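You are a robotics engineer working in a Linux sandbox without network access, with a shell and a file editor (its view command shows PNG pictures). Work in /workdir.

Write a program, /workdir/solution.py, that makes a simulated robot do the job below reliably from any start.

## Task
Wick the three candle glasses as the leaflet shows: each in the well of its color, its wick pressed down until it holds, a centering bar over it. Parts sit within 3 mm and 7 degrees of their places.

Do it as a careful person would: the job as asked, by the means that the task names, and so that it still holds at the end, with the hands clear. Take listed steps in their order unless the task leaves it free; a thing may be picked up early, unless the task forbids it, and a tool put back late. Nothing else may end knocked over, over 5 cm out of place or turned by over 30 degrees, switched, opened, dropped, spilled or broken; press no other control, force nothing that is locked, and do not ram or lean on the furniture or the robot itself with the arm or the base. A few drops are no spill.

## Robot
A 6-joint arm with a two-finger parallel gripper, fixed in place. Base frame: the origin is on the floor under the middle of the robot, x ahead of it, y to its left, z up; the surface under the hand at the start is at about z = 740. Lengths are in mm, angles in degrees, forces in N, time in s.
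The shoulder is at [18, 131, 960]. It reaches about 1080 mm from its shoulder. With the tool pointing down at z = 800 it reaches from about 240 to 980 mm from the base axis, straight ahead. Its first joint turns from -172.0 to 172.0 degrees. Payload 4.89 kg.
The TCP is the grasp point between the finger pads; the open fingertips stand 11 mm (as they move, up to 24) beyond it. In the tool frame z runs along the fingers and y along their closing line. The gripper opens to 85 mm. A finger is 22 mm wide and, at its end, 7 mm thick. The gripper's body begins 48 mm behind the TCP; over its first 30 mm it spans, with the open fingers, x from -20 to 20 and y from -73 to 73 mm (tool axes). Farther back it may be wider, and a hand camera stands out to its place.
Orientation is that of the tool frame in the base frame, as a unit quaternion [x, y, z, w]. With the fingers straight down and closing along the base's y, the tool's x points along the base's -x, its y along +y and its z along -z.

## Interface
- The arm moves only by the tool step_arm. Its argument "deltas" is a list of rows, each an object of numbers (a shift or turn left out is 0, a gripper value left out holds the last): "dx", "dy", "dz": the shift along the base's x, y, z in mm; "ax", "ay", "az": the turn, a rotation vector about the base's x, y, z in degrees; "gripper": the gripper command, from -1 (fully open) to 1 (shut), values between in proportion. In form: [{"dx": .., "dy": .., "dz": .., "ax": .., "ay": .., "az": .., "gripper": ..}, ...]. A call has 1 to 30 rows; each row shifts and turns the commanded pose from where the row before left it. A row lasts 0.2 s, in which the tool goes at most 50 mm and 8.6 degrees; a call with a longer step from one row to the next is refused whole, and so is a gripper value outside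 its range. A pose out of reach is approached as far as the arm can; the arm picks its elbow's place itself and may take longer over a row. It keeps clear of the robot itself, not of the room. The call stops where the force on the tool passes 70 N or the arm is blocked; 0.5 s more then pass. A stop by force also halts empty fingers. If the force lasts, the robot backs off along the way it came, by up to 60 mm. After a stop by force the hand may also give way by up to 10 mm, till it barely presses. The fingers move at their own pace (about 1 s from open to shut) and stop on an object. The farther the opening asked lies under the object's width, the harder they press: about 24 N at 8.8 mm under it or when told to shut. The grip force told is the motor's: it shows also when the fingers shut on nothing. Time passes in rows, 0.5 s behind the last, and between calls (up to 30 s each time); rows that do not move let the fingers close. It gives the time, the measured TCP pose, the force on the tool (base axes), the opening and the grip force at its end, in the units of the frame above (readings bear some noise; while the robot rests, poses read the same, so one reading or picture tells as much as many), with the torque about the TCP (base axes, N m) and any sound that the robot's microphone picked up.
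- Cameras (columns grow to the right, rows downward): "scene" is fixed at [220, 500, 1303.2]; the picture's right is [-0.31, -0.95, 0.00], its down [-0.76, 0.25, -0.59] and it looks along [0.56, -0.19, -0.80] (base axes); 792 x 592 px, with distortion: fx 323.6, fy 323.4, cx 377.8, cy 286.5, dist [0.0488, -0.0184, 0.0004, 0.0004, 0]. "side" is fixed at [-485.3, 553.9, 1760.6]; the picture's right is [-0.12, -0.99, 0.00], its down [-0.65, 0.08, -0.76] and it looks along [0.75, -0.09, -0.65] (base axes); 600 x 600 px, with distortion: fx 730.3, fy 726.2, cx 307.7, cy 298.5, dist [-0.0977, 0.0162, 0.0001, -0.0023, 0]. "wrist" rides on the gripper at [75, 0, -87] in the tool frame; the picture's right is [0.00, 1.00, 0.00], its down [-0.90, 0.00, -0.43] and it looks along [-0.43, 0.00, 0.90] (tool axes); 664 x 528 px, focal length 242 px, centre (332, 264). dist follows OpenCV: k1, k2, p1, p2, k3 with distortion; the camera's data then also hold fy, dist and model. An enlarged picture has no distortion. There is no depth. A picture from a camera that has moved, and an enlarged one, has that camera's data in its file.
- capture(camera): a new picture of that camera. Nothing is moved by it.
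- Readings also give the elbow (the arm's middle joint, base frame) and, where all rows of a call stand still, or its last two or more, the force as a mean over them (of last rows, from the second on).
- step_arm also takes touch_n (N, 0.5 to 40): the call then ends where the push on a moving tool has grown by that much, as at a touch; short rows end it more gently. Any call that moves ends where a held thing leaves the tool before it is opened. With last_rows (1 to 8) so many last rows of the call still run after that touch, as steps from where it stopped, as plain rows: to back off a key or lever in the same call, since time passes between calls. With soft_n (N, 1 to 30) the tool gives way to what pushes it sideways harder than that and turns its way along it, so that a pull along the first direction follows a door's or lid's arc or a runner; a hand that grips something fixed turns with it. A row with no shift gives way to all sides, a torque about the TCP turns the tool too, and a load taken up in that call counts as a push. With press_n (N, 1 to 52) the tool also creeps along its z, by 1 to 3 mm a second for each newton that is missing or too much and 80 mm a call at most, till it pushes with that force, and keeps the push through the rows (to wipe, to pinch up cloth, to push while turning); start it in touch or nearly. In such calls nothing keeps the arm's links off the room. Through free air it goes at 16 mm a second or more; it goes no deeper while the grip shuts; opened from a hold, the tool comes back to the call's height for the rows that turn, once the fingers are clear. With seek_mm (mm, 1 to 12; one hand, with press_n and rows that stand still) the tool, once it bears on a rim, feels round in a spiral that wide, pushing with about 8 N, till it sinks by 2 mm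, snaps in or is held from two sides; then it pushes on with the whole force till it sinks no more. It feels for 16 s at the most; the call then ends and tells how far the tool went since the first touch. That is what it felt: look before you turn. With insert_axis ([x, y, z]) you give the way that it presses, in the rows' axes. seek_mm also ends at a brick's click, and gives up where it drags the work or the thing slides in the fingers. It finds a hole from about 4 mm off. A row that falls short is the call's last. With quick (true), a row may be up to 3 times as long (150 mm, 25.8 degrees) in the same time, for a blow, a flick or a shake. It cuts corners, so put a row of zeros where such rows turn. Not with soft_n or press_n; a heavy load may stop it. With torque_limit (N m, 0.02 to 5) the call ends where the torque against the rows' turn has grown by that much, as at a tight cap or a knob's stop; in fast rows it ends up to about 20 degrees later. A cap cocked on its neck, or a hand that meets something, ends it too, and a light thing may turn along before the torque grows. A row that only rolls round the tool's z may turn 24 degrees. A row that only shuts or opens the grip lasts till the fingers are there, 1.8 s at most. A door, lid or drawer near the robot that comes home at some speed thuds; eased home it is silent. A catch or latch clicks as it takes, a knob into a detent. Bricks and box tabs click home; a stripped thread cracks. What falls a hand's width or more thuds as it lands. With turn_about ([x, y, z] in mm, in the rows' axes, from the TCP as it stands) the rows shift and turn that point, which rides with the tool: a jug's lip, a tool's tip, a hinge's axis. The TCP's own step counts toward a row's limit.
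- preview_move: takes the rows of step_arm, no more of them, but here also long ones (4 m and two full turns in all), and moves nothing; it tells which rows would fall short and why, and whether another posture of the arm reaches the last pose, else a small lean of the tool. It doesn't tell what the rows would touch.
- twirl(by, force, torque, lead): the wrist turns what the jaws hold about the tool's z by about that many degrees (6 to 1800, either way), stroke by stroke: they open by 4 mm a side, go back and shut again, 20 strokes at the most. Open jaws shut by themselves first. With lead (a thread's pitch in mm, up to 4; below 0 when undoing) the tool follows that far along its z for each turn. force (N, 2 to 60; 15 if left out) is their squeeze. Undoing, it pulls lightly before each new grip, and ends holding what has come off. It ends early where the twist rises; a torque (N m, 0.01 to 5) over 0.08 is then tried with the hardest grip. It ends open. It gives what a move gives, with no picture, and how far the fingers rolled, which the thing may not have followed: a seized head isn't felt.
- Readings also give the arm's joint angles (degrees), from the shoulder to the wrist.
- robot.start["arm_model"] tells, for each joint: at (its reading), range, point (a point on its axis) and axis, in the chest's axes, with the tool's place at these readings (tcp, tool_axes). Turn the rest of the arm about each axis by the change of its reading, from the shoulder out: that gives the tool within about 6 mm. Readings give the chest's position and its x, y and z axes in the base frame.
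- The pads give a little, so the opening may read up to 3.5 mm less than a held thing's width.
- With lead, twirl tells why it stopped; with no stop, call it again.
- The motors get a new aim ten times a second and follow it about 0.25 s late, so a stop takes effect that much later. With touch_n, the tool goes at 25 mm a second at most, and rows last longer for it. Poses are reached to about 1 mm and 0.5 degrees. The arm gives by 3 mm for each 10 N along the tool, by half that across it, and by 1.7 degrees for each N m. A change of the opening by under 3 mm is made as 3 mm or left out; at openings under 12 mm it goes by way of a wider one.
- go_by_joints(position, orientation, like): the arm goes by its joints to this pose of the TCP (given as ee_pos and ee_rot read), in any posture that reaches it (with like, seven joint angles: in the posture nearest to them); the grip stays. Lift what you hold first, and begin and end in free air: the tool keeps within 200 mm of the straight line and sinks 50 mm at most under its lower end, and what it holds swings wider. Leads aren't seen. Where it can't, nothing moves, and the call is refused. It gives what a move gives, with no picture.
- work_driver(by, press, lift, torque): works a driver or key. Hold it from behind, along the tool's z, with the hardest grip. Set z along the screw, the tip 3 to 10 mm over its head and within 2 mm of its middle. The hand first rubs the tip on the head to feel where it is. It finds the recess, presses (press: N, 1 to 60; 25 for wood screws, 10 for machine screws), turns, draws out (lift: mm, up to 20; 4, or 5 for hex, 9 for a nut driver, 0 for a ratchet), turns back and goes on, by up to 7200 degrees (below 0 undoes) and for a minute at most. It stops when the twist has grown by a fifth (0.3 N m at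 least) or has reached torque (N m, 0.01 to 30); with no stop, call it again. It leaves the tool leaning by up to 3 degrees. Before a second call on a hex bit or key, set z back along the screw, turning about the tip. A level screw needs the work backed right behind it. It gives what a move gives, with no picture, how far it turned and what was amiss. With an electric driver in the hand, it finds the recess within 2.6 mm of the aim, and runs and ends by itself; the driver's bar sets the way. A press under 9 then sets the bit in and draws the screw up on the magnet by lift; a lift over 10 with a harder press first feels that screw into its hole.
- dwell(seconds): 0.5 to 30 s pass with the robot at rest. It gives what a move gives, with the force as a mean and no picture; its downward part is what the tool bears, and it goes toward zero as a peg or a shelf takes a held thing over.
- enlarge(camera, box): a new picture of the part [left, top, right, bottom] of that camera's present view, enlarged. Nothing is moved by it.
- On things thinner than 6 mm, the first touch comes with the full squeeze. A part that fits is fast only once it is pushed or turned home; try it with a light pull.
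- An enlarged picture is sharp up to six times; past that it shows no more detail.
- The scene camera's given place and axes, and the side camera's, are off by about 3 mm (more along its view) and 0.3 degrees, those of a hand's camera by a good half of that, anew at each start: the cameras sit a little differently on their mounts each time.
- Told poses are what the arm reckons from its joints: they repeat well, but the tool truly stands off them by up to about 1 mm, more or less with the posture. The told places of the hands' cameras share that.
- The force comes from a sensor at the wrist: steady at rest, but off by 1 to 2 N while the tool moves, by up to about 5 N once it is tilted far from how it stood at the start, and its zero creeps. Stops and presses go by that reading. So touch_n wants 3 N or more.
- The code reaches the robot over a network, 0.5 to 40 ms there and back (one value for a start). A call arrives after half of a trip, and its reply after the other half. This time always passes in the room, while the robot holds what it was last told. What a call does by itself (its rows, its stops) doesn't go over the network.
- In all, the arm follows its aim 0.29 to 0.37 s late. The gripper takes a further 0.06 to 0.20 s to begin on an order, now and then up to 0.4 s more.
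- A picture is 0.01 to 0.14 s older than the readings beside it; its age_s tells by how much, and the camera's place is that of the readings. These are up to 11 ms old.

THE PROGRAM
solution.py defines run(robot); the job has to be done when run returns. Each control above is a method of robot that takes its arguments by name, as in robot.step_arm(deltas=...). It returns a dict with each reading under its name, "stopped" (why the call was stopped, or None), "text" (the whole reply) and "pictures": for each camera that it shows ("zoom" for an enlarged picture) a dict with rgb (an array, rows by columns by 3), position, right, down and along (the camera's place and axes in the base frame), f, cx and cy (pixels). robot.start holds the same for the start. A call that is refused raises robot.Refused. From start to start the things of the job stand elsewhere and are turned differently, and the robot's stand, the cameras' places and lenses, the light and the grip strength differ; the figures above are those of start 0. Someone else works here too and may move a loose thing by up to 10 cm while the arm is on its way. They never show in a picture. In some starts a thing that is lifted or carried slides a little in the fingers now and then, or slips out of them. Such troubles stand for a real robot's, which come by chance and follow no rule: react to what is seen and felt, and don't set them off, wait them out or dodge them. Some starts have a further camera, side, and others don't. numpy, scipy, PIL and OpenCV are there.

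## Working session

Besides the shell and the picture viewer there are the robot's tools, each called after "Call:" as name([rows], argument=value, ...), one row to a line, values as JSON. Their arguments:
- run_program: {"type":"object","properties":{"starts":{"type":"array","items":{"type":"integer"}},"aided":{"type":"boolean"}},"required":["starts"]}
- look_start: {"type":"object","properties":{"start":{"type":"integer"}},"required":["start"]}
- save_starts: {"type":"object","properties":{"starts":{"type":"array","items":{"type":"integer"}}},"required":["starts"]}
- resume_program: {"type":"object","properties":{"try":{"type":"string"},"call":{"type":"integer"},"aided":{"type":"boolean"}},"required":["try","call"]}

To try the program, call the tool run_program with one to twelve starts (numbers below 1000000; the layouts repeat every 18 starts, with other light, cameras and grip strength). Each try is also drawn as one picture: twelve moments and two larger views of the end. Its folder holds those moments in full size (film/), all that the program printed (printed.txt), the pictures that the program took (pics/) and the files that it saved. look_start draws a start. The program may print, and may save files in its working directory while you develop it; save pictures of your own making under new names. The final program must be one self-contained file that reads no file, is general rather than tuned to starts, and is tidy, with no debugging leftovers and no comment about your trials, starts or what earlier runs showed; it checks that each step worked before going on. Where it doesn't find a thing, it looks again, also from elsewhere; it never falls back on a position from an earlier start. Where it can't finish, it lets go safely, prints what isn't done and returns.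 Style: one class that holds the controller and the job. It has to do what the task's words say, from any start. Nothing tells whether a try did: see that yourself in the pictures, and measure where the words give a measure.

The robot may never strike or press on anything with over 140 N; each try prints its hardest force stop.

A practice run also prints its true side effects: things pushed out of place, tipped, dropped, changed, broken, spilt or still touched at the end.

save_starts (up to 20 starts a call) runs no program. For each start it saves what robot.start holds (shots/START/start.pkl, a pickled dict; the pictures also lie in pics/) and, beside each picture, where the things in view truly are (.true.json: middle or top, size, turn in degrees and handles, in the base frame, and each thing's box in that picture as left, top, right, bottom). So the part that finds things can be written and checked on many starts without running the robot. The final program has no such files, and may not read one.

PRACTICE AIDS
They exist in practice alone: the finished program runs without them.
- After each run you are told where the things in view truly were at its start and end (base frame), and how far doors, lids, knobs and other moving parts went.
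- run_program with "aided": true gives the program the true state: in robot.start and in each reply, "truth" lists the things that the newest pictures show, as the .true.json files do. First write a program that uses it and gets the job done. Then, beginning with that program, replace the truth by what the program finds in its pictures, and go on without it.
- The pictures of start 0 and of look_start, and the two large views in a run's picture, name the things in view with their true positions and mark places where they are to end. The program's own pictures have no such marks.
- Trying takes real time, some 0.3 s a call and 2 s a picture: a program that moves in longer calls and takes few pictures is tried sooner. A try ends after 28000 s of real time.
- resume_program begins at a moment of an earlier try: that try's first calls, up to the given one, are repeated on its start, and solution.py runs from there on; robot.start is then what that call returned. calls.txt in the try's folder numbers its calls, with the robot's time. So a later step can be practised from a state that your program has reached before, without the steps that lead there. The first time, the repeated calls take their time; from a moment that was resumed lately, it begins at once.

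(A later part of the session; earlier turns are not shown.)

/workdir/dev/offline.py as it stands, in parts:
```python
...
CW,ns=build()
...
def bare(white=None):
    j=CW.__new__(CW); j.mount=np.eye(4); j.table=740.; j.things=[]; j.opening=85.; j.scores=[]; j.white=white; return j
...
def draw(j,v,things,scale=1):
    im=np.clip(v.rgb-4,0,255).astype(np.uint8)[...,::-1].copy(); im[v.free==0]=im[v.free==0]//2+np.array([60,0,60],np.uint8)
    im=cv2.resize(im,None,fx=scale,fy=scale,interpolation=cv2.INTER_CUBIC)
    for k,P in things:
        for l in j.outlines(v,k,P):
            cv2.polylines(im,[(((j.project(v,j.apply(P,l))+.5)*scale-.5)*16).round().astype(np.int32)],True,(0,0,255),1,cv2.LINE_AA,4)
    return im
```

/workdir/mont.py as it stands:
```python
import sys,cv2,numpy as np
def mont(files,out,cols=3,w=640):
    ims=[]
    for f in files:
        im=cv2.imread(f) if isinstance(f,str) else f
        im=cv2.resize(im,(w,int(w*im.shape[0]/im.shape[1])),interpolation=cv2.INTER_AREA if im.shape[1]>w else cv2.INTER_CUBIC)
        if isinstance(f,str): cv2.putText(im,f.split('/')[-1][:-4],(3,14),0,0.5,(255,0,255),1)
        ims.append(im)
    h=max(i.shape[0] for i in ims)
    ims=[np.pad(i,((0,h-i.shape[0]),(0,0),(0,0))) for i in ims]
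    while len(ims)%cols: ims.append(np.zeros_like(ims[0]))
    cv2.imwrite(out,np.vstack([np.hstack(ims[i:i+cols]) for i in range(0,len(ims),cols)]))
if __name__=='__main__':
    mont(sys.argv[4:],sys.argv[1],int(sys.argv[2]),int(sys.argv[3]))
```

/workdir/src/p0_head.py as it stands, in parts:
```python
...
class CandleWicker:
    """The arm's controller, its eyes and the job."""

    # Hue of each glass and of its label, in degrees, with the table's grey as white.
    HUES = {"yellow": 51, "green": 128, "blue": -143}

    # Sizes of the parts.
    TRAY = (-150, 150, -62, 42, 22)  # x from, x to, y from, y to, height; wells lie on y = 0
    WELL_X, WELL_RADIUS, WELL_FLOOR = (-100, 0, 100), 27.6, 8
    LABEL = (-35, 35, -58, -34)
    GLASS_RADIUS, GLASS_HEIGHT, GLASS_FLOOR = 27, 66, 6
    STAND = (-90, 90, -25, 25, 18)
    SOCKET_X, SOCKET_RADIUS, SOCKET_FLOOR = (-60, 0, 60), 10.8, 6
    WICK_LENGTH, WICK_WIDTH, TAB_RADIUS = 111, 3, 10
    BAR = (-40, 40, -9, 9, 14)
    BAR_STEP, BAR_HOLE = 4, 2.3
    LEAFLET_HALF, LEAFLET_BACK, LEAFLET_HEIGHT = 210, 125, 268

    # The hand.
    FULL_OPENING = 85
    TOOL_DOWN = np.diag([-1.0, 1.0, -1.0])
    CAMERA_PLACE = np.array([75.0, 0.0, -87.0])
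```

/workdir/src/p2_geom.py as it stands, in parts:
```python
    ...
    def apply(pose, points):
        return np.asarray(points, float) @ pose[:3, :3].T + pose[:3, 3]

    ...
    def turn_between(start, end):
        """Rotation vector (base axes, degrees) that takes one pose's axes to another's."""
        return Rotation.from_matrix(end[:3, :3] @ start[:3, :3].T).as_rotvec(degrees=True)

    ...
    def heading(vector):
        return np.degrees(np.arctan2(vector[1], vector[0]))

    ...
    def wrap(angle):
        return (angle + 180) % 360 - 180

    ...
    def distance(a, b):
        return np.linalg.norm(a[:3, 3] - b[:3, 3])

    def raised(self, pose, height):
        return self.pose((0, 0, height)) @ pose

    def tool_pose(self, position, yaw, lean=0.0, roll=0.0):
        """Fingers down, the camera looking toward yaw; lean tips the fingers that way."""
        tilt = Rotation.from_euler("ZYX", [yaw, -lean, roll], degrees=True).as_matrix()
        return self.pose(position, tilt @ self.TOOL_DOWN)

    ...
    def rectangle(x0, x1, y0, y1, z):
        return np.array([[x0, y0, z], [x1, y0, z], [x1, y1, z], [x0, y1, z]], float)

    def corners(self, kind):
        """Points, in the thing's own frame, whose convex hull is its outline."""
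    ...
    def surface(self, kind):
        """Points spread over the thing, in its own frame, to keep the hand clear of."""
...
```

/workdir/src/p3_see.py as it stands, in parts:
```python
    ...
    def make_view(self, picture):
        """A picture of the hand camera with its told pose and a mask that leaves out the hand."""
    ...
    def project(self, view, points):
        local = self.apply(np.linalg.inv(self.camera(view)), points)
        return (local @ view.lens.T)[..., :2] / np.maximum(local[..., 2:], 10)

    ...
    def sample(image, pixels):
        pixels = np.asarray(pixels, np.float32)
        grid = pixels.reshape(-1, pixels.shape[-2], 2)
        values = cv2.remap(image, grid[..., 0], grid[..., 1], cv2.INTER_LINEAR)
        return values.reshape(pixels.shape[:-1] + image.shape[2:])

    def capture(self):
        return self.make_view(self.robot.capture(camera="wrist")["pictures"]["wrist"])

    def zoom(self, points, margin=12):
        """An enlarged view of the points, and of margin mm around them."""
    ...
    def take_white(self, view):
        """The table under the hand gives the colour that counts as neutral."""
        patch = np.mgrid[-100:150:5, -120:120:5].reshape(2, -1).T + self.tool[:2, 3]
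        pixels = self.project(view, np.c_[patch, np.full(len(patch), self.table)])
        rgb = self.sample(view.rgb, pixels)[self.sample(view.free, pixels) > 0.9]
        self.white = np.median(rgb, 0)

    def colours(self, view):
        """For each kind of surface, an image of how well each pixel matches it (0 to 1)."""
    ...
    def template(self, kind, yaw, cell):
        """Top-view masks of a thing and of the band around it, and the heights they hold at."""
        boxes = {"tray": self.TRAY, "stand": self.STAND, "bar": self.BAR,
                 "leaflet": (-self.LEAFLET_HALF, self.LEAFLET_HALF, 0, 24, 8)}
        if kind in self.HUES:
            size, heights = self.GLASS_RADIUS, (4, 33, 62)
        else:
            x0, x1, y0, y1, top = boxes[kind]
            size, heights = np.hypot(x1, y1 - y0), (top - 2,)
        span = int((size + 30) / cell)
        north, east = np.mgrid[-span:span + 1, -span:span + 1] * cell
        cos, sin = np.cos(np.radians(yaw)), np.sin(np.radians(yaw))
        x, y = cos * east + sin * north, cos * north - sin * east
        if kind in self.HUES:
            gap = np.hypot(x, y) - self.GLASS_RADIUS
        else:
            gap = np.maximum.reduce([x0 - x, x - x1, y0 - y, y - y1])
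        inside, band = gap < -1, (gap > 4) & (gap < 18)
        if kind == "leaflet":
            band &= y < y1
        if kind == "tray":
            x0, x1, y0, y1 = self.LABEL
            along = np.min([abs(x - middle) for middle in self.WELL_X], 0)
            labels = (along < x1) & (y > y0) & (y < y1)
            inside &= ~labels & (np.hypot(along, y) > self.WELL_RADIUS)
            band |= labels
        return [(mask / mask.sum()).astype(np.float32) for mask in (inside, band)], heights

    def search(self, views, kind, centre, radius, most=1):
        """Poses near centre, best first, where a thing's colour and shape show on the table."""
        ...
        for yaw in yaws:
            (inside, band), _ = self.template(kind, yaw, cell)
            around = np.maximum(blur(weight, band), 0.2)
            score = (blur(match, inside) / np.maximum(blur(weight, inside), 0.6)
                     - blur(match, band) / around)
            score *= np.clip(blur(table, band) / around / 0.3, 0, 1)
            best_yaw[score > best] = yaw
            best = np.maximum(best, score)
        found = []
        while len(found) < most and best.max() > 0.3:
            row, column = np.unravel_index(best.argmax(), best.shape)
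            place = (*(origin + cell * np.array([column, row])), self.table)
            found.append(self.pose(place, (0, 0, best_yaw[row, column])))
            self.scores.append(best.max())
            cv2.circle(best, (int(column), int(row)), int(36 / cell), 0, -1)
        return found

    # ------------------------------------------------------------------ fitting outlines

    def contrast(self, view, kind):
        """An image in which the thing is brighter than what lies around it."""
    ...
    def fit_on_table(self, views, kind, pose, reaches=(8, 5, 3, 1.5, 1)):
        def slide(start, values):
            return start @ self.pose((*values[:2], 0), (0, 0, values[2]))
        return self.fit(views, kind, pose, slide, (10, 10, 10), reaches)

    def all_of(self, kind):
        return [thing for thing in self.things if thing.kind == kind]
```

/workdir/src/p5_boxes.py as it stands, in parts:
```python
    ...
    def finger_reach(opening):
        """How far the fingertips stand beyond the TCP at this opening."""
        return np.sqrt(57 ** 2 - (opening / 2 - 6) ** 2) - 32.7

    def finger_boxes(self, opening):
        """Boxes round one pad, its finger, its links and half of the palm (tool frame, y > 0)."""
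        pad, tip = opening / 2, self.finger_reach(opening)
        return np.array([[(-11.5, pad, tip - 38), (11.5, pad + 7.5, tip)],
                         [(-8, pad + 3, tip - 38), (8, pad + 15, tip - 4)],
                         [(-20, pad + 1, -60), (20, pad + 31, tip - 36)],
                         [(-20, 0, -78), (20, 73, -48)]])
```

View /workdir/m.png

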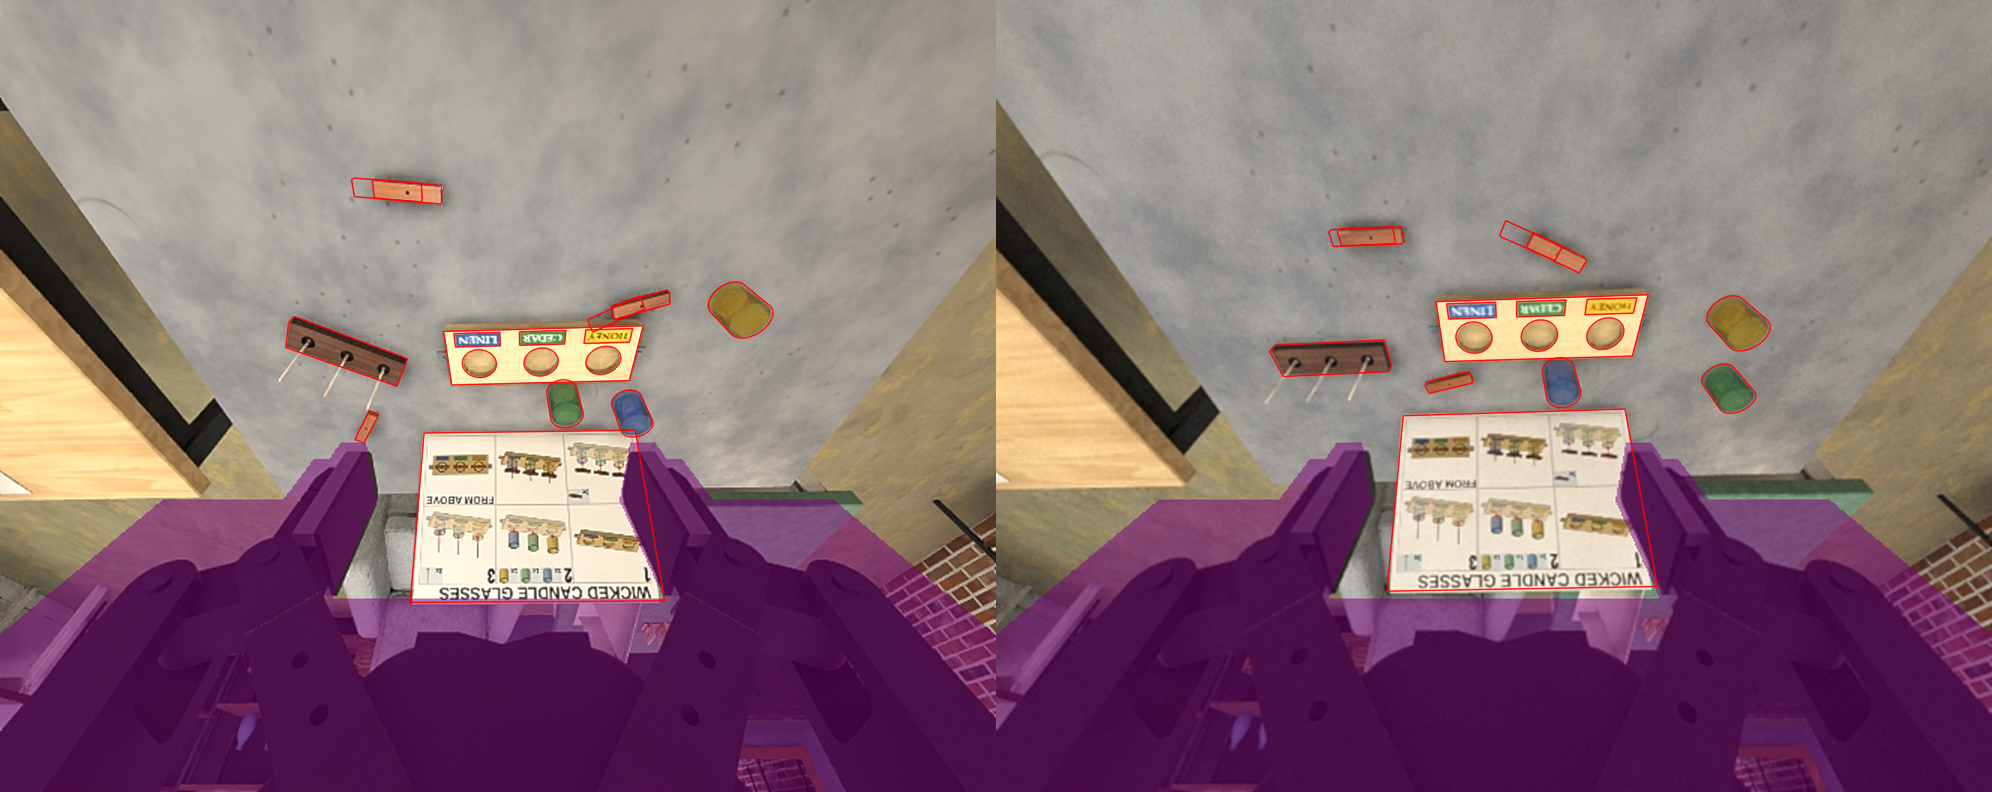

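```bash
cd /workdir; python3 - <<'E'
s=open('src/p3_see.py').read()
old=s[s.index("        found = []\n        while len(found)"):s.index("    # ------------------------------------------------------------------ fitting outlines")]
new='''        found = []
        best[best < cv2.dilate(best, np.ones((5, 5)))] = 0
        while len(found) < most and best.max() > 0.3:
            row, column = np.unravel_index(best.argmax(), best.shape)
            yaw = float(best_yaw[row, column])
            found.append(self.pose((*(origin + cell * np.array([column, row])), self.table),
                                   (0, 0, yaw)))
            axes = (int(75 / cell), int(18 / cell)) if kind == "bar" else (int(45 / cell),) * 2
            cv2.ellipse(best, (int(column), int(row)), axes, yaw, 0, 360, 0, -1)
        return found

'''
s=s.replace(old,new)
s=s.replace('''        if kind == "tray":
            top = self.TRAY[4]''','''        if kind == "tray":
            top = self.TRAY[4]''')
s=s.replace('''    def all_of(self, kind):
        return [thing for thing in self.things if thing.kind == kind]

''','''    def fit_in_hand(self, view, thing):
        """The pads fix a held thing sideways; it can still slide and swing between them."""
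        def slide(start, values):
            change = self.pose(values[:3], (0, values[3], 0))
            return self.tool @ change @ np.linalg.inv(self.tool) @ start
        return self.fit([view], thing.kind, self.tool @ thing.hold, slide, (5, 0.5, 5, 5))

''')
open('src/p3_see.py','w').write(s)
E
cat > src/p1_job.py <<'E'
    def __init__(self, robot):
        self.robot = robot
        self.heard = []
        self.note(robot.start)
        self.aim = self.tool.copy()
        self.read_arm(robot.start)
        self.table = 740.0
        self.mount = np.eye(4)
        self.things = []
        self.held = None
        self.rejected = []
        first = self.make_view(robot.start["pictures"]["wrist"])
        self.told_mount = np.linalg.inv(self.tool) @ first.told
        self.lens = first.lens
        self.picture_size = np.array(first.rgb.shape[1::-1])
        self.take_white(first)

    # ------------------------------------------------------------------ the job

    def run(self):
        self.find_fixtures()
        self.calibrate()
        self.survey()
        for colour in self.wells:
            self.set_glass(colour)
        for colour in self.wells:
            self.set_wick(colour)
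        for colour in self.wells:
            self.set_bar(colour)
        self.travel(self.viewpoint(self.tray.pose[:3, 3], 330))

    def seat(self, colour, height):
        return self.raised(self.wells[colour], height)

    def set_glass(self, colour):
        glass = self.fetch(colour)
        seat = self.seat(colour, 0)
        goal = self.carry(glass, seat, self.TRAY[4] - self.WELL_FLOOR + 8)
        push = self.push_down(goal, 2.5, 4, 18)
        self.release(seat)

    def set_wick(self, colour):
        wick = self.fetch("wick")
        seat = self.seat(colour, self.GLASS_FLOOR)
        goal = self.carry(wick, seat, self.GLASS_HEIGHT + 5)
        self.move(self.raised(goal, 8))
        self.heard.clear()
        self.move(self.raised(goal, -3), touch_n=3)
        self.push_down(self.raised(goal, -6), 1.5, 30, 30, sound="snap")
        self.release(seat)

    def set_bar(self, colour):
        bar = self.fetch("bar")
        seat = self.seat(colour, self.GLASS_HEIGHT - self.BAR_STEP)
        goal = self.carry(bar, seat, self.GLASS_FLOOR + self.WICK_LENGTH - self.GLASS_HEIGHT + 12)
        self.move(self.raised(goal, 6), touch_n=4)
        self.push_down(goal, 1.5, 3, 8)
        self.release(seat)

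    # ------------------------------------------------------------------ handling

    def fetch(self, kind):
        for _ in range(5):
            thing = self.locate(kind)
            grasp = self.plan_grasp(thing)
            self.travel(self.raised(grasp.tool, grasp.hover), grasp.opening)
            before = thing.pose
            if not self.measure(thing) or self.distance(before, thing.pose) > 4:
                continue
            grasp.tool = self.shifted_with(grasp.tool, before, thing)
            self.move(self.raised(grasp.tool, grasp.hover - 12))
            if not self.move(grasp.tool, touch_n=6):
                self.move(self.raised(grasp.tool, grasp.hover))
                continue
            self.settle(grasp.tool)
            self.grip(0)
            if abs(self.opening - grasp.width) > 3:
                self.grip(grasp.opening)
                self.move(self.raised(grasp.tool, grasp.hover))
                continue
            thing.hold = np.linalg.inv(self.tool) @ thing.pose
            thing.hold[1, 3] = 0
            self.things.remove(thing)
            self.held = thing
            self.move(self.raised(grasp.tool, 25))
            self.check_hold()
            return thing
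        raise RuntimeError(f"could not pick up the {kind}")

    def shifted_with(self, tool, before, thing):
        if thing.kind == "bar":
            return thing.pose @ np.linalg.inv(before) @ tool
        return self.pose(thing.pose[:3, 3] - before[:3, 3]) @ tool

    def check_hold(self):
        thing = self.held
        view = self.zoom(self.apply(self.tool @ thing.hold, self.surface(thing.kind)))
        if thing.kind == "wick":
            return
        pose, share = self.fit_in_hand(view, thing)
        thing.hold = np.linalg.inv(self.tool) @ pose

    def carry(self, thing, seat, hover):
        goal = self.plan_placing(thing, seat, hover)
        self.travel(self.raised(goal, hover))
        before = goal @ thing.hold
        self.check_hold()
        now = self.tool @ thing.hold
        axis = np.cross(now[:3, 2], (0, 0, 1))
        goal = self.pose(turn=np.degrees(axis)) @ self.tool
        if thing.kind == "bar":
            twist = self.wrap(2 * (self.heading(seat[:, 0]) - self.heading(now[:, 0]))) / 2
            goal = self.pose(turn=(0, 0, twist)) @ goal
        goal[:3, 3] += seat[:3, 3] - (goal @ thing.hold)[:3, 3]
        self.settle(self.raised(goal, hover - 3))
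        return goal

    def release(self, seat):
        thing, self.held = self.held, None
        self.move(self.tool.copy())
        self.grip(self.opening + 14)
        thing.pose, thing.loose = seat, False
        self.things.append(thing)
        self.move(self.raised(self.tool, 75 if thing.kind == "bar" else 50))

    # ------------------------------------------------------------------ where things are

    def all_of(self, kind):
        return [thing for thing in self.things if thing.kind == kind]

    def add(self, kind, pose, loose=True):
        self.things.append(SimpleNamespace(kind=kind, pose=pose, loose=loose, hold=None))
        return self.things[-1]

    def overview(self, azimuth, radius=540):
        """A view over the table from high up, in this direction from the arm's base."""
        toward = np.array([np.cos(np.radians(azimuth)), np.sin(np.radians(azimuth))])
        self.travel(self.tool_pose((*(self.base + radius * toward), self.table + 440), azimuth, 12),
                    self.FULL_OPENING)
        return self.capture()

    def find_fixtures(self):
        start = self.heading(self.tool[:2, 3] - self.base)
        self.move(self.raised(self.tool, max(self.table + 400 - self.tool[2, 3], 0)))
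        for turn in (0, 35, -35, 70, -70):
            view = self.overview(start + turn)
            for pose in self.search([view], "tray", self.tool[:2, 3], 650):
                pose, share = self.fit_on_table([view], "tray", pose, (12, 8, 5, 3, 2))
                if share > 0.4:
                    self.tray = self.add("tray", pose, loose=False)
                    self.middle = self.heading(pose[:2, 3] - self.base)
                    self.survey()
                    return
        raise RuntimeError("the tray was not found")

    def survey(self, spread=26, radius=540):
        views = [self.overview(self.middle + turn, radius) for turn in (-spread, 0, spread)]
        centre = self.tray.pose[:3, 3]
        for pose in self.search(views, "leaflet", centre, 600):
            pose, share = self.fit_on_table(views, "leaflet", pose, (16, 10, 6, 3))
            if share > 0.25:
                self.things = [thing for thing in self.things if thing.kind != "leaflet"]
                self.add("leaflet", pose, loose=False)
        self.update(views, centre, 650)

    def update(self, views, centre, radius):
        for kind in ("stand", *self.HUES, "bar"):
            known = self.all_of(kind)
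            if kind != "bar" and any(not thing.loose for thing in known):
                continue
            for pose in self.search(views, kind, centre, radius, 3 if kind == "bar" else 1):
                pose, share = self.fit_on_table(views, kind, pose, (10, 6, 3, 2))
                if share < 0.4:
                    continue
                same = [t for t in known if kind != "bar" or self.distance(t.pose, pose) < 20]
                if same:
                    same[0].pose = pose
                else:
                    self.add(kind, pose)

    def calibrate(self):
        """Find the camera's true mounting, and the wells, from views of the tray from several sides."""
        top = self.apply(self.tray.pose, self.rectangle(*self.TRAY))
        middle = self.apply(self.tray.pose, (0, -10, self.TRAY[4]))
        across = self.heading(self.tray.pose[:, 1])
        views = []
        for turn, lean in ((0, 25), (75, 0), (0, 0), (-75, 0), (-160, -15)):
            self.travel(self.viewpoint(middle, 270, across + turn, lean))
            views.append(self.zoom(top))

        def vary(start, values):
            self.mount = self.pose(values[4:7], values[7:])
            return start @ self.pose(values[:3], (0, 0, values[3]))

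        spreads = (10, 10, 3, 10, 3, 3, 5, 0.3, 0.3, 0.3)
        pose, share = self.fit(views, "tray", self.tray.pose, vary, spreads, (8, 5, 3, 1.5, 1, 1))
        if share < 0.6:
            raise RuntimeError("the tray could not be measured")
        self.tray.pose, self.table = pose, pose[2, 3]
        self.wells = {}
        x0, x1, y0, y1 = self.LABEL
        patch = np.mgrid[x0 + 3:x1 - 2:2, y0 + 2:y1 - 1:2, self.TRAY[4]:self.TRAY[4] + 1]
        for x in self.WELL_X:
            label = self.apply(pose, patch.reshape(3, -1).T + (x, 0, 0))
            colour = max(self.HUES, key=lambda name: sum(
                self.sample(self.colours(view)[name], self.project(view, label)).mean()
                for view in views))
            self.wells[colour] = pose @ self.pose((x, 0, self.WELL_FLOOR))
        if len(self.wells) < len(self.WELL_X):
            raise RuntimeError("the labels of the wells could not be told apart")

    def locate(self, kind):
        source = "stand" if kind == "wick" else kind
        for attempt in range(3):
            loose = [thing for thing in self.all_of(source) if thing.loose]
            if not loose:
                self.survey()
                continue
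            thing = loose[0]
            self.travel(self.viewpoint(thing.pose[:3, 3], 300), self.FULL_OPENING)
            self.update([self.capture()], thing.pose[:3, 3], 330)
            if kind == "wick":
                placed = [w for w in self.all_of("wick") if not w.loose]
                self.things = [t for t in self.things if t.kind != "wick" or not t.loose]
                wicks = [self.add("wick", thing.pose @ self.pose((x, 0, self.SOCKET_FLOOR)))
                         for x in self.SOCKET_X]
                wicks.sort(key=lambda w: self.distance(w.pose, self.tray.pose))
                for w in wicks[:len(placed)]:
                    self.things = [t for t in self.things if t is not w]
                return wicks[len(placed)]
            return thing
        raise RuntimeError(f"no {kind} was found")

    def measure(self, thing):
        target = self.all_of("stand")[0] if thing.kind == "wick" else thing
        view = self.zoom(self.apply(target.pose, self.corners(target.kind)))
        pose, share = self.fit_on_table([view], target.kind, target.pose, (6, 3, 1.5, 1))
        if share < 0.5:
            return False
        thing.pose = pose @ np.linalg.inv(target.pose) @ thing.pose
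        target.pose = pose
        return True

E
cat > src/p4_move.py <<'E'
    # ------------------------------------------------------------------ planning

    def plan_grasp(self, thing):
        """The way to take hold of a thing that is in reach and keeps best clear of the others."""
        centre = thing.pose[:3, 3]
        options = []
        if thing.kind == "bar":
            width, hover = 2 * self.BAR[3], 45
            tip = self.finger_reach(width)
            for yaw in self.heading(thing.pose[:, 0]) + np.array([0, 180]):
                for lean in range(-30, 36, 5):
                    for offset in (0, -12, 12, -24, 24):
                        for opening in (width + 14, width + 7):
                            tool = self.tool_pose((0, 0, 0), yaw, lean)
                            height = 5.5 + 4 * abs(tool[2, 0])
                            tool[:3, 3] = self.apply(thing.pose, (offset, 0, height)) - tip * tool[:3, 2]
                            cost = abs(lean) / 5 + abs(offset) / 12 + (opening < width + 14)
                            options.append((cost, tool, opening))
        else:
            is_wick = thing.kind == "wick"
            width, hover = (self.WICK_WIDTH if is_wick else 2 * self.GLASS_RADIUS), 50
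            height = self.WICK_LENGTH - 5 if is_wick else self.GLASS_HEIGHT - 10
            for yaw in range(0, 360, 10):
                for lean in range(-20, 31, 5):
                    tool = self.tool_pose(centre + (0, 0, height), yaw, lean)
                    options.append((abs(lean) / 5, tool, width + 20))
        best = self.choose(options, (0, 15, 30, hover), self.obstacles(thing))
        if best is None:
            raise RuntimeError(f"the {thing.kind} cannot be reached")
        return SimpleNamespace(tool=best[0], opening=best[1], width=width, hover=hover)

    def plan_placing(self, thing, seat, hover):
        """The tool pose that puts the held thing on its seat."""
        turns = (0, 180) if thing.kind == "bar" else range(0, 360, 10)
        options = [(0, seat @ self.pose(turn=(0, 0, turn)) @ np.linalg.inv(thing.hold),
                    self.opening + 14) for turn in turns]
        beneath = [other for other in self.things if not other.loose and other.kind != "tray"
                   and np.linalg.norm(other.pose[:2, 3] - seat[:2, 3]) < 10]
        best = self.choose(options, (0, 20, 40, max(hover, 50)), self.obstacles(*beneath))
        if best is None:
            raise RuntimeError(f"the {thing.kind} cannot be put in its place")
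        return best[0]

    def viewpoint(self, point, distance, yaw=None, lean=0):
        """A tool pose from which the point shows, clear of the fingers, at about that distance."""
        radial = self.heading(point[:2] - self.base)
        options = []
        for turn in range(-180, 180, 15):
            for tip in range(-30, 46, 5):
                for farther in (0, 60, 120):
                    tool = self.tool_pose((0, 0, 0), (radial if yaw is None else yaw) + turn, tip)
                    tool[:3, 3] = point - tool[:3, :3] @ (
                        self.CAMERA_PLACE + (distance + farther) * np.array([-0.14, 0, 0.99]))
                    cost = abs(turn) / 15 + abs(tip - lean) / 10 + farther / 30
                    options.append((cost, tool, self.FULL_OPENING))
        best = self.choose(options, (0,), self.obstacles(), least=15, ample=25, awkward=0)
        if best is None:
            raise RuntimeError("no free place to look from")
        return best[0]

    def choose(self, options, lifts, obstacles, least=1.0, ample=10, awkward=1):
        """Of (cost, tool pose, opening), the cheapest that is reachable and free at all lifts."""
        best, best_cost = None, np.inf
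        for cost, tool, opening in sorted(options, key=lambda option: option[0]):
            if cost >= best_cost:
                break
            arms = [self.posture(self.raised(tool, lift)) for lift in (lifts[0], lifts[-1])]
            if any(arm.spare < 0 or abs(arm.roll) > 165 for arm in arms):
                continue
            cost += awkward * abs(arms[0].roll) / 120
            if cost >= best_cost:
                continue
            room = min(self.clearance(self.raised(tool, lift), opening, obstacles) for lift in lifts)
            cost += 6 * max(1 - room / ample, 0)
            if room >= least and cost < best_cost:
                best, best_cost = (tool, opening), cost
        return best

    def obstacles(self, *ignored):
        clouds = [self.apply(thing.pose, self.surface(thing.kind)) for thing in self.things
                  if not any(thing is other for other in ignored)]
        return np.vstack(clouds + [np.zeros((1, 3))])

    def clearance(self, tool, opening, obstacles, load=None):
        """The least distance from the hand, the wrist and a load's box to the obstacles."""
        boxes = np.concatenate([self.finger_boxes(opening), self.HAND_BOXES])
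        boxes[2:] += [[-4], [4]]
        local = self.apply(np.linalg.inv(tool), obstacles)
        local[:, 1] = abs(local[:, 1])
        if load is not None:
            boxes = np.concatenate([boxes, [load]])
        gaps = np.maximum(boxes[:, :1] - local, local - boxes[:, 1:])
        room = (np.linalg.norm(np.maximum(gaps, 0), axis=2) + np.minimum(gaps.max(2), 0)).min()
        joints = self.posture(tool).joints
        return min(room, np.linalg.norm(obstacles - joints[:, None], axis=2).min() - 65)

    def read_arm(self, start):
        """Take the arm's link lengths from its model."""
        model = start["arm_model"]
        points = np.array(model["point"]) + start["chest position"]
        axes = np.array(model["axis"])
        self.base, self.shoulder_height = points[0, :2], points[1, 2]
        self.links = [np.linalg.norm(np.cross(points[b] - points[a], axes[1]))
                      for a, b in ((1, 3), (3, 4))]
        self.side_offset = (points[5] - points[0]) @ axes[1]
        self.wrist_offset = abs((points[6] - points[5]) @ axes[5])
        self.tool_length = abs((model["tcp"] - np.array(model["point"][5])) @ axes[6])

    def posture(self, tool):
        """For a tool pose: the first and last joint's angles, the reach to spare, the wrist's joints."""
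        along = tool[:3, 2]
        wrist = tool[:3, 3] - self.tool_length * along
        out = wrist[:2] - self.base
        swing = np.arctan2(out[1], out[0]) - np.arcsin(
            self.side_offset / max(np.linalg.norm(out), self.side_offset))
        side = np.array([-np.sin(swing), np.cos(swing), 0])
        ahead = np.cross(along, side)
        ahead /= np.linalg.norm(ahead)
        bend = wrist - self.wrist_offset * ahead
        forearm = bend - self.side_offset * side
        stretch = np.linalg.norm(forearm - (*self.base, self.shoulder_height))
        roll = np.degrees(np.arctan2(np.cross(ahead, -tool[:3, 0]) @ along, ahead @ -tool[:3, 0]))
        return SimpleNamespace(swing=np.degrees(swing), roll=roll,
                               spare=min(0.988 * sum(self.links) - stretch, stretch - 220),
                               joints=np.array([wrist, bend, forearm]))

    def path(self, goal, height, bulge):
        """Poses from here up to a height, across (bowed toward the base by bulge) and down to goal."""
        start = self.aim
        arms = self.posture(start), self.posture(goal)
        twist = arms[1].swing - arms[0].swing - (arms[1].roll - arms[0].roll)
        rest = self.turn_between(self.pose(turn=(0, 0, twist)) @ start, goal)
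        rest = self.pose(turn=(0, 0, -twist))[:3, :3] @ rest
        poses = [self.raised(start, rise)
                 for rise in np.linspace(0, height - start[2, 3], int(height - start[2, 3]) // 30 + 2)]
        steps = int(max(self.distance(start, goal) / 35, np.hypot(twist, np.linalg.norm(rest)) / 7))
        for share in np.linspace(0, 1, steps + 2)[1:]:
            pose = self.pose(turn=(0, 0, share * twist)) @ self.pose(turn=share * rest) @ start
            place = start[:2, 3] + share * (goal[:2, 3] - start[:2, 3]) - self.base
            place *= 1 - bulge * np.sin(np.pi * share) / np.linalg.norm(place)
            pose[:3, 3] = (*(self.base + place), height)
            poses.append(pose)
        poses += [self.raised(goal, rise)
                  for rise in np.linspace(height - goal[2, 3], 0, int(height - goal[2, 3]) // 30 + 2)]
        for pose in poses[1:-1]:
            for _ in range(30):
                short = -self.posture(pose).spare
                if short <= 3:
                    break
                out = pose[:2, 3] - self.base
                pose[:2, 3] -= out / np.linalg.norm(out) * min(short, 20)
        return poses[1:]

    def travel(self, goal, opening=None):
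        """Go to a pose by the lowest way that is clear of everything seen."""
        obstacles, load = self.obstacles(), None
        if self.held:
            points = self.apply(self.held.hold, self.surface(self.held.kind))
            load = np.array([points.min(0), points.max(0)])
        widest = max(self.opening, opening or 0)
        ends = [self.clearance(pose, widest, obstacles, load) for pose in (self.aim, goal)]
        lowest = max(self.aim[2, 3], goal[2, 3])
        ways = sorted(((rise + bulge / 3, rise, bulge)
                       for rise in range(0, 301, 20) for bulge in (0, 90, 180)))
        for _, rise, bulge in ways:
            poses = self.path(goal, lowest + rise, bulge)
            if all(self.clearance(pose, widest, obstacles, load) >= min(
                    20, *(room - 3 + self.distance(pose, end) / 8
                          for room, end in zip(ends, (self.aim, goal)))) for pose in poses):
                if not self.move(*poses, opening=opening):
                    raise RuntimeError("the arm was stopped on its way")
                return
        raise RuntimeError("no free way for the arm")

    # ------------------------------------------------------------------ moving

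    def note(self, reply):
        self.tool = self.pose(reply["ee_pos"], Rotation.from_quat(reply["ee_rot"]).as_matrix())
        self.opening = float(np.clip(reply["gripper_width"], 0, self.FULL_OPENING))
        self.force = np.array(reply.get("mean force", reply["ft_force"]), float)
        self.heard += [line for line in reply["text"].splitlines() if line.startswith("heard")]

    def move(self, *poses, opening=None, **options):
        """Go through the poses in straight lines and come to rest. False if stopped before."""
        rows = []
        for pose in poses:
            shift, turn = pose[:3, 3] - self.aim[:3, 3], self.turn_between(self.aim, pose)
            count = int(np.ceil(max(np.linalg.norm(shift) / 45, np.linalg.norm(turn) / 8) - 1e-6))
            rows += [dict(zip(("dx", "dy", "dz", "ax", "ay", "az"), map(float, np.r_[shift, turn] / count)))
                     for _ in range(count)]
            self.aim = pose.copy()
        rows += [{"dz": 0.0}, {"dz": 0.0}]
        if opening is not None:
            rows[0]["gripper"] = self.grip_command(opening)
        for first in range(0, len(rows), 30):
            reply = self.robot.step_arm(deltas=rows[first:first + 30], **options)
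            self.note(reply)
            if reply["stopped"] or "out of reach" in reply["text"]:
                self.aim = self.tool.copy()
                return False
        return True

    def settle(self, goal):
        """Go to a pose in free air and take out what the arm misses it by."""
        self.move(goal)
        for _ in range(3):
            miss = goal[:3, 3] - self.tool[:3, 3]
            if np.linalg.norm(miss) < 0.6:
                break
            self.move(self.pose(0.7 * miss) @ self.aim)
        self.aim = goal.copy()

    def push_down(self, goal, step, seated, limit, sound=None):
        """Step down to goal, giving way to side forces, until it bears the seated force there."""
        rest = self.force.copy()
        for _ in range(30):
            push = self.force - rest
            above = self.tool[2, 3] - goal[2, 3]
            if (push[2] > limit or above < -2.5 or (above < 1.5 and push[2] > seated)
                    or (sound and any(sound in line for line in self.heard))):
                break
            aside = 0.1 * push[:2] * (np.linalg.norm(push[:2]) > 1.5)
            self.move(self.pose((*aside, -step)) @ self.aim)
        return push[2]

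    def grip_command(self, opening):
        return float(np.clip(1 - 2 * opening / self.FULL_OPENING, -1, 1))

    def grip(self, opening):
        self.note(self.robot.step_arm(deltas=[{"gripper": self.grip_command(opening)}]))

E
python3 - <<'E'
s=open('/workdir/src/p0_head.py').read()
s=s.replace('''    CAMERA_PLACE = np.array([75.0, 0.0, -87.0])
''','''    CAMERA_PLACE = np.array([75.0, 0.0, -87.0])
    HAND_BOXES = np.array([[(-40, 0, -150), (40, 62, -72)],  # gripper body (tool frame, y > 0)
                           [(30, 0, -130), (108, 25, -72)],  # camera
                           [(-48, 0, -240), (48, 48, -140)]], float)  # flange
''')
open('/workdir/src/p0_head.py','w').write(s)
s=open('/workdir/src/p1_job.py').read()
s=s.replace("            self.things.remove(thing)\n","            self.things = [other for other in self.things if other is not thing]\n")
open('/workdir/src/p1_job.py','w').write(s)
E
cat > src/p9_tail.py <<'E'


def run(robot):
    CandleWicker(robot).run()
E
cat > dev/debug.py <<'E'


import pickle, traceback, time
np.set_printoptions(precision=1, suppress=True, linewidth=200)
class Tap:
    def __init__(s, r): s.r = r; s.start = r.start; s.Refused = r.Refused; s.n = 0; s.truth = r.start.get('truth'); s.t = 0
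    def __getattr__(s, name):
        def f(**kw):
            out = getattr(s.r, name)(**kw); s.n += 1
            s.t = out.get('time_s', s.t)
            if out.get('pictures') and 'truth' in out: s.truth = out['truth']
            odd = [l[:110] for l in out['text'].split('\n') if l.split(':')[0] not in ('time_s','ee_pos','ee_rot','ft_force','torque','gripper_width','grip_force','joint angles','elbow','chest position','chest axes','mean force') and not l.startswith('joints allow') and 'as was asked' not in l] if name not in ('capture','enlarge') else []
            if odd: print('  !', s.n, odd, out.get('ee_pos'), out.get('gripper_width'))
            return out
        return f
class Dbg(CandleWicker):
    def __init__(s, r):
        s.log = []; super().__init__(r)
    def near(s, kind, pose):
        T = [t for t in (s.robot.truth or []) if kind in t['name'] and not (kind == 'wick' and t['name'] != 'candle wick')]
        if not T: return ''
        h = {'bar': 7, 'wick': 55.5, 'stand': 9}.get(kind, 33); c = s.apply(pose, (0, 0, h))
        t = min(T, key=lambda t: np.linalg.norm(c - t['centre']))
        return 'est-true %s tilt %s yaw %s' % (c - t['centre'], t['tilt'], t['yaw'])
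    def fit(s, views, kind, pose, vary, spreads, *a, **k):
        out, q = super().fit(views, kind, pose, vary, spreads, *a, **k)
        s.log.append(dict(n=s.robot.n, kind=kind, start=pose, out=out, q=q, tool=s.tool, opening=s.opening, mount=s.mount, table=s.table, white=s.white, truth=s.robot.truth, nv=len(views), dof=len(spreads)))
        if views[0].lens[0, 0] > 250:
            print(' ', s.robot.n, 'fit', kind, len(spreads), 'q %.2f' % q, out[:3, 3], 'moved', out[:3, 3] - pose[:3, 3], 'tilt %.1f' % np.degrees(np.arccos(min(out[2, 2], 1))), s.near(kind, out))
        return out, q
    def check_hold(s, *a, **k):
        out = super().check_hold(*a, **k)
        if s.held and s.held.kind == 'wick': print(' ', s.robot.n, 'wick hold', s.near('wick', s.tool @ s.held.hold), 'w', s.opening)
        return out
    def calibrate(s):
        super().calibrate(); print('mount', s.mount[:3, 3], 'table %.2f' % s.table, list(s.wells))
    def plan_grasp(s, thing, *a, **k):
        g = super().plan_grasp(thing, *a, **k)
        if g: print(s.robot.n, 't', s.robot.t, 'GRASP', thing.kind, thing.pose[:3, 3], 'lean %.0f roll %.0f open %.0f room %.0f' % (np.degrees(np.arccos(min(1, -g.tool[2, 2]))), s.posture(g.tool).roll, g.opening, s.clearance(g.tool, g.opening, s.obstacles(thing))))
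        return g
    def push_down(s, goal, *a, **k):
        n = s.robot.n; out = super().push_down(goal, *a, **k); print(' ', s.robot.n, 'pushed', out, 'off', s.tool[:3, 3] - goal[:3, 3], 'F', s.force, 'steps', s.robot.n - n); return out
def run(robot):
    j = Dbg(Tap(robot)); t0 = time.process_time()
    try: j.run()
    except Exception: print(traceback.format_exc()[-900:])
    pickle.dump(j.log, open('log.pkl', 'wb'))
    print('\n' * 2500 + 'cpu %.0f' % (time.process_time() - t0))
E
cat > mk.sh <<'E'
#!/bin/sh
cd /workdir; cat src/p*.py > solution.py; [ "$1" = final ] || cat dev/debug.py >> solution.py; python3 -m py_compile solution.py
E
chmod +x mk.sh; ./mk.sh; python3 - <<'E'
import sys; sys.path.insert(0,'/workdir/dev')
from offline import *
from scipy.spatial.transform import Rotation
d=pickle.load(open('/workdir/shots/0/start.pkl','rb'))
j=CW(NS(start=d)); print(j.base,j.links,j.side_offset,j.wrist_offset,j.tool_length,j.posture(j.tool), j.told_mount)
print(j.posture(j.pose([379.4, 450.2, 1149.9],Rotation.from_quat([0.645, -0.314, -0.631, -0.294]).as_matrix())))
print(j.posture(j.tool_pose([636.9,702.5,899.5],50)))
E
```

```text
[60.1 -0.1] [np.float64(425.03250617140606), np.float64(392.00208405942993)] 134.01478 100.02454000000002 242.04021999999998 namespace(swing=np.float64(17.95901356357153), roll=np.float64(17.95901356357153), spare=np.float64(285.3000115496984), joints=array([[ 463.4 ,  271.5 , 1307.04],
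       [ 368.25,  240.66, 1307.04],
       [ 409.57,  113.17, 1307.04]])) [[ -0.    -0.9   -0.43  75.3 ]
 [  1.    -0.    -0.    -0.6 ]
 [ -0.    -0.43   0.9  -86.4 ]
 [  0.     0.     0.     1.  ]]
namespace(swing=np.float64(14.714119517066603), roll=np.float64(-175.22507313613488), spare=np.float64(212.23574527202163), joints=array([[ 531.85,  262.34, 1157.17],
       [ 524.81,  260.5 , 1256.93],
       [ 558.85,  130.88, 1256.93]]))
namespace(swing=np.float64(42.137942278760285), roll=np.float64(-7.862057721239721), spare=np.float64(-12.187851566079758), joints=array([[ 636.9 ,  702.5 , 1141.54],
       [ 562.73,  635.39, 1141.54],
       [ 652.64,  536.02, 1141.54]]))
```

Call:
run_program(starts=[0], aided=true)

```text
start 0: the program ran to its end; ended at 403 s after 267 calls; force stops 0; side effects: none; picture: runs/008_start0/film.png
truly, at the start (base frame, mm): yellow candle glass middle [329.0, 716.0, 773.0], turned 140.0 degrees; green candle glass middle [611.0, 672.0, 773.0], turned -148.0 degrees; blue candle glass middle [546.0, 777.0, 773.0], turned -178.0 degrees; centering bar middle [421.0, 625.0, 747.0], turned -30.0 degrees; centering bar middle [531.0, 289.0, 747.0], turned -51.0 degrees; centering bar middle [927.0, 460.0, 747.0], turned -167.0 degrees; candle wick middle [777.0, 408.0, 801.0], turned -73.0 degrees; candle wick middle [795.0, 351.0, 801.0], turned -73.0 degrees; candle wick middle [813.0, 294.0, 801.0], turned -73.0 degrees
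truly, at the end (base frame, mm): yellow candle glass middle [516.0, 658.0, 781.0], turned 121.0 degrees; green candle glass middle [587.0, 587.0, 781.0], turned 170.0 degrees; blue candle glass middle [658.0, 516.0, 781.0], turned 136.0 degrees; centering bar middle [658.0, 516.0, 838.0], turned -44.0 degrees; centering bar middle [517.0, 658.0, 817.0], turned 135.0 degrees; centering bar middle [632.0, 548.0, 802.0], turned -55.0 degrees; candle wick middle [516.0, 658.0, 810.0], turned -52.0 degrees; candle wick middle [587.0, 587.0, 810.0], turned -65.0 degrees; candle wick middle [658.0, 516.0, 810.0], turned -41.0 degrees; wicking leaflet middle [793.0, 770.0, 873.0], turned -46.0 degrees; wick stand middle [795.0, 351.0, 749.0], turned -73.0 degrees































































































































































































































































































































































































































































































































































































































































































































































































































































































































































































































































































































































































































































































































































































































































































































































































































































































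





























































































































































































































































































































































































































































































































































































































































































































































































































































































cpu 24
```

```bash
cd /workdir; python3 - <<'E'
s=open('dev/debug.py').read()
s=s[:s.index('def run(robot):')]+'''def run(robot):
    import contextlib, io
    buf = io.StringIO(); t0 = time.process_time()
    with contextlib.redirect_stdout(buf):
        j = Dbg(Tap(robot))
        try: j.run()
        except Exception: print(traceback.format_exc()[-900:])
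    pickle.dump(j.log, open('log.pkl', 'wb')); open('log.txt', 'w').write(buf.getvalue())
    print('cpu %.0f' % (time.process_time() - t0), buf.getvalue().strip().split('\\n')[-1][:150])
'''
open('dev/debug.py','w').write(s)
E
grep -v '^$' runs/008_start0/printed.txt | cut -c1-200
```

```text
  19 fit tray 10 q 1.00 [586.7 586.5 738.9] moved [-0.8  0.5 -1.1] tilt 0.0 
mount [-0.8 -0.6 -2.1] table 738.86 ['yellow', 'green', 'blue']
28 t 60.1 GRASP yellow [328.6 714.9 738.9] lean 0 roll -1 open 74 room 48
  30 fit yellow 3 q 0.92 [328.5 714.9 738.9] moved [-0.  -0.1  0. ] tilt 0.0 est-true [-0.5 -1.1 -1.1] tilt 0 yaw 140.0
  38 fit yellow 4 q 1.00 [329.3 715.7 762.4] moved [ 0.9  0.9 -1.1] tilt 0.6 est-true [ 0.1 -0.6 -2.6] tilt 0 yaw 140.0
  40 fit yellow 4 q 0.61 [515.2 656.  767.9] moved [-0.6 -0.6 -1.3] tilt 3.1 est-true [ 0.5  0.2 -3.1] tilt 1 yaw 122.0
  51 pushed 7.960000000000001 off [ 0.7  0.4 -1.8] F [ 1.  -0.3  6.9] steps 10
56 t 98.0 GRASP green [610.8 670.6 738.9] lean 0 roll 2 open 74 room 25
  58 fit green 3 q 0.92 [610.9 670.8 738.9] moved [0.1 0.2 0. ] tilt 0.0 est-true [-0.1 -1.2 -1.1] tilt 0 yaw -148.0
  67 fit green 4 q 1.00 [611.8 671.6 763. ] moved [ 0.8  0.3 -0.9] tilt 0.6 est-true [-0.4  0.4 -2. ] tilt 0 yaw -148.0
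  69 fit green 4 q 0.62 [587.7 586.  768.6] moved [ 1.3 -0.  -0.2] tilt 1.2 est-true [ 0.   0.1 -2.4] tilt 1 yaw 173.0
  79 pushed 6.23 off [ 0.3  0.  -0.8] F [-1.6 -0.6  5.6] steps 9
84 t 136.4 GRASP blue [545.2 776.5 738.9] lean 5 roll -0 open 74 room 40
  86 fit blue 3 q 0.79 [545.9 777.1 738.9] moved [0.6 0.6 0. ] tilt 0.0 est-true [-0.1  0.1 -1.1] tilt 0 yaw -178.0
  94 fit blue 4 q 0.91 [546.9 777.7 762.5] moved [ 0.4  0.1 -1.1] tilt 0.9 est-true [-0.4  0.3 -2.5] tilt 0 yaw -178.0
  96 fit blue 4 q 0.61 [658.8 516.4 768.1] moved [ 1.5  0.1 -0.8] tilt 0.1 est-true [ 1.8  0.4 -2.9] tilt 1 yaw 139.0
  107 pushed 11.100000000000001 off [6.1 0.8 0.7] F [ 9.5  1.1 10.3] steps 10
112 t 175.3 GRASP wick [777.3 408.2 744.9] lean 0 roll 0 open 23 room 14
  114 fit stand 3 q 0.97 [794.6 350.7 738.9] moved [-0.3 -0.1  0. ] tilt 0.0 est-true [-0.4 -0.3 -1.1] tilt 0 yaw -73.0
  120 wick hold est-true [-0.1  0.5 -1.8] tilt 0 yaw -73.0 w 3.1
  122 wick hold est-true [-0.3  0.2 -1.9] tilt 0 yaw -45.0 w 3.1
  ! 135 ['heard: snap'] [517.2, 658.2, 855.5] 3.1
  135 pushed 6.039999999999999 off [0.6 0.7 2.7] F [-2.4 -1.4 11.8] steps 7
140 t 214.1 GRASP wick [795.4 350.9 744.9] lean 0 roll -4 open 23 room 14
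  142 fit stand 3 q 0.98 [794.9 350.7 738.9] moved [-0.6 -0.1  0. ] tilt 0.0 est-true [-0.1 -0.3 -1.1] tilt 0 yaw -73.0
  151 wick hold est-true [ 0.   0.1 -0.9] tilt 0 yaw -73.0 w 3.1
  153 wick hold est-true [-0.2  0.6 -1.3] tilt 0 yaw -55.0 w 3.1
  ! 162 ['heard: snap'] [587.1, 587.2, 856.7] 3.1
  162 pushed 10.22 off [0.1 0.7 3.7] F [-2.5 -2.2 11.8] steps 6
167 t 251.0 GRASP wick [813.  293.6 744.9] lean 0 roll 2 open 23 room 70
  169 fit stand 3 q 0.99 [794.9 350.6 738.9] moved [-0.5 -0.4  0. ] tilt 0.0 est-true [-0.1 -0.4 -1.1] tilt 0 yaw -73.0
  175 wick hold est-true [-0.5  0.5 -1.1] tilt 0 yaw -73.0 w 3.1
  177 wick hold est-true [-0.2  0.8 -1.1] tilt 0 yaw -54.0 w 3.1
  ! 189 ['heard: snap'] [657.7, 516.1, 857.4] 2.9
  189 pushed 11.43 off [0.1 0.7 4.3] F [-1.1  0.1 11.9] steps 6
194 t 287.1 GRASP bar [531.5 289.5 738.9] lean 0 roll 69 open 32 room 119
  196 fit bar 3 q 1.00 [531.  289.  738.9] moved [-0.5 -0.5  0. ] tilt 0.0 est-true [-0.   0.  -1.1] tilt 0 yaw -51.0
  203 fit bar 4 q 1.00 [530.9 288.7 763.9] moved [-0.1 -0.4 -0.2] tilt 0.3 est-true [-0.1 -0.4 -1.1] tilt 0 yaw -52.0
  206 fit bar 4 q 0.98 [514.1 656.4 871.9] moved [-0.5 -0.8  0.3] tilt 0.1 est-true [-0.9 -0.6 -1.1] tilt 0 yaw 135.0
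  217 pushed 5.49 off [-0.  -0.2  0.2] F [-0.8 -0.7  6.2] steps 6
222 t 333.6 GRASP bar [927.6 460.5 738.9] lean 20 roll 8 open 32 room 37
  224 fit bar 3 q 1.00 [927.3 460.1 738.9] moved [-0.3 -0.4  0. ] tilt 0.0 est-true [ 0.3  0.1 -1.1] tilt 0 yaw -167.0
  230 fit bar 4 q 1.00 [927.5 459.7 763.2] moved [ 0.1 -0.3 -0.2] tilt 0.0 est-true [ 0.5 -0.3 -1.8] tilt 0 yaw -167.0
  232 fit bar 4 q 0.76 [576.9 594.2 884.2] moved [-10.1   7.8  11.8] tilt 4.8 est-true [-9.7  6.8 10.1] tilt 0 yaw 135.0
  241 pushed 8.22 off [ 0.2  0.6 55. ] F [ 1.4 -1.9  8.8] steps 4
246 t 368.0 GRASP bar [420.9 625.1 738.9] lean 0 roll 81 open 32 room 15
  248 fit bar 3 q 1.00 [420.2 624.7 738.9] moved [-0.7 -0.4  0. ] tilt 0.0 est-true [-0.8 -0.3 -1.1] tilt 0 yaw -30.0
  255 fit bar 4 q 1.00 [419.9 623.7 763.5] moved [-0.2 -0.4  0.1] tilt 0.1 est-true [-0.1 -0.3 -1.5] tilt 0 yaw -30.0
  257 fit bar 4 q 0.92 [656.2 516.6 874.3] moved [-0.9  1.1  2.1] tilt 0.9 est-true [-1.7  0.5  1.3] tilt 0 yaw -45.0
  263 pushed 8.729999999999999 off [ 0.9 -1.2 29.9] F [ 1.1 -3.  10. ] steps 4
cpu 24
```

```bash
cd /workdir; cat > dev/showfit.py <<'E'
import sys; sys.path.insert(0,'/workdir/dev')
from offline import *
from util import load
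from mont import mont
def entries(run,ns=None):
    for e in pickle.load(open(f'/workdir/runs/{run}/log.pkl','rb')):
        if e['nv']!=1 or (ns and e['n'] not in ns): continue
        f=glob.glob(f"/workdir/runs/{run}/pics/{e['n']:03d}_*.png")
        if not f: continue
        j=bare(e['white']); j.mount=e['mount']; j.table=e['table']; j.tool=e['tool']; j.opening=e['opening']
        yield e,j,j.make_view(load(f[0]))
if __name__=='__main__':
    ims=[]
    for e,j,v in entries(sys.argv[1],[int(a) for a in sys.argv[2:]]):
        ims.append(draw(j,v,[(e['kind'],e['out'])]))
        ims.append(cv2.cvtColor(np.clip(j.contrast(v,e['kind'])*200+50,0,255).astype(np.uint8),cv2.COLOR_GRAY2BGR))
    mont(ims,'/workdir/m.png',4,480)
E
python3 dev/showfit.py 008_start0 40 96 232 257
```

```text
Traceback (most recent call last):
  File "/workdir/dev/showfit.py", line 17, in <module>
    mont(ims,'/workdir/m.png',4,480)
    ~~~~^^^^^^^^^^^^^^^^^^^^^^^^^^^^
  File "/workdir/mont.py", line 9, in mont
    h=max(i.shape[0] for i in ims)
ValueError: max() iterable argument is empty
```

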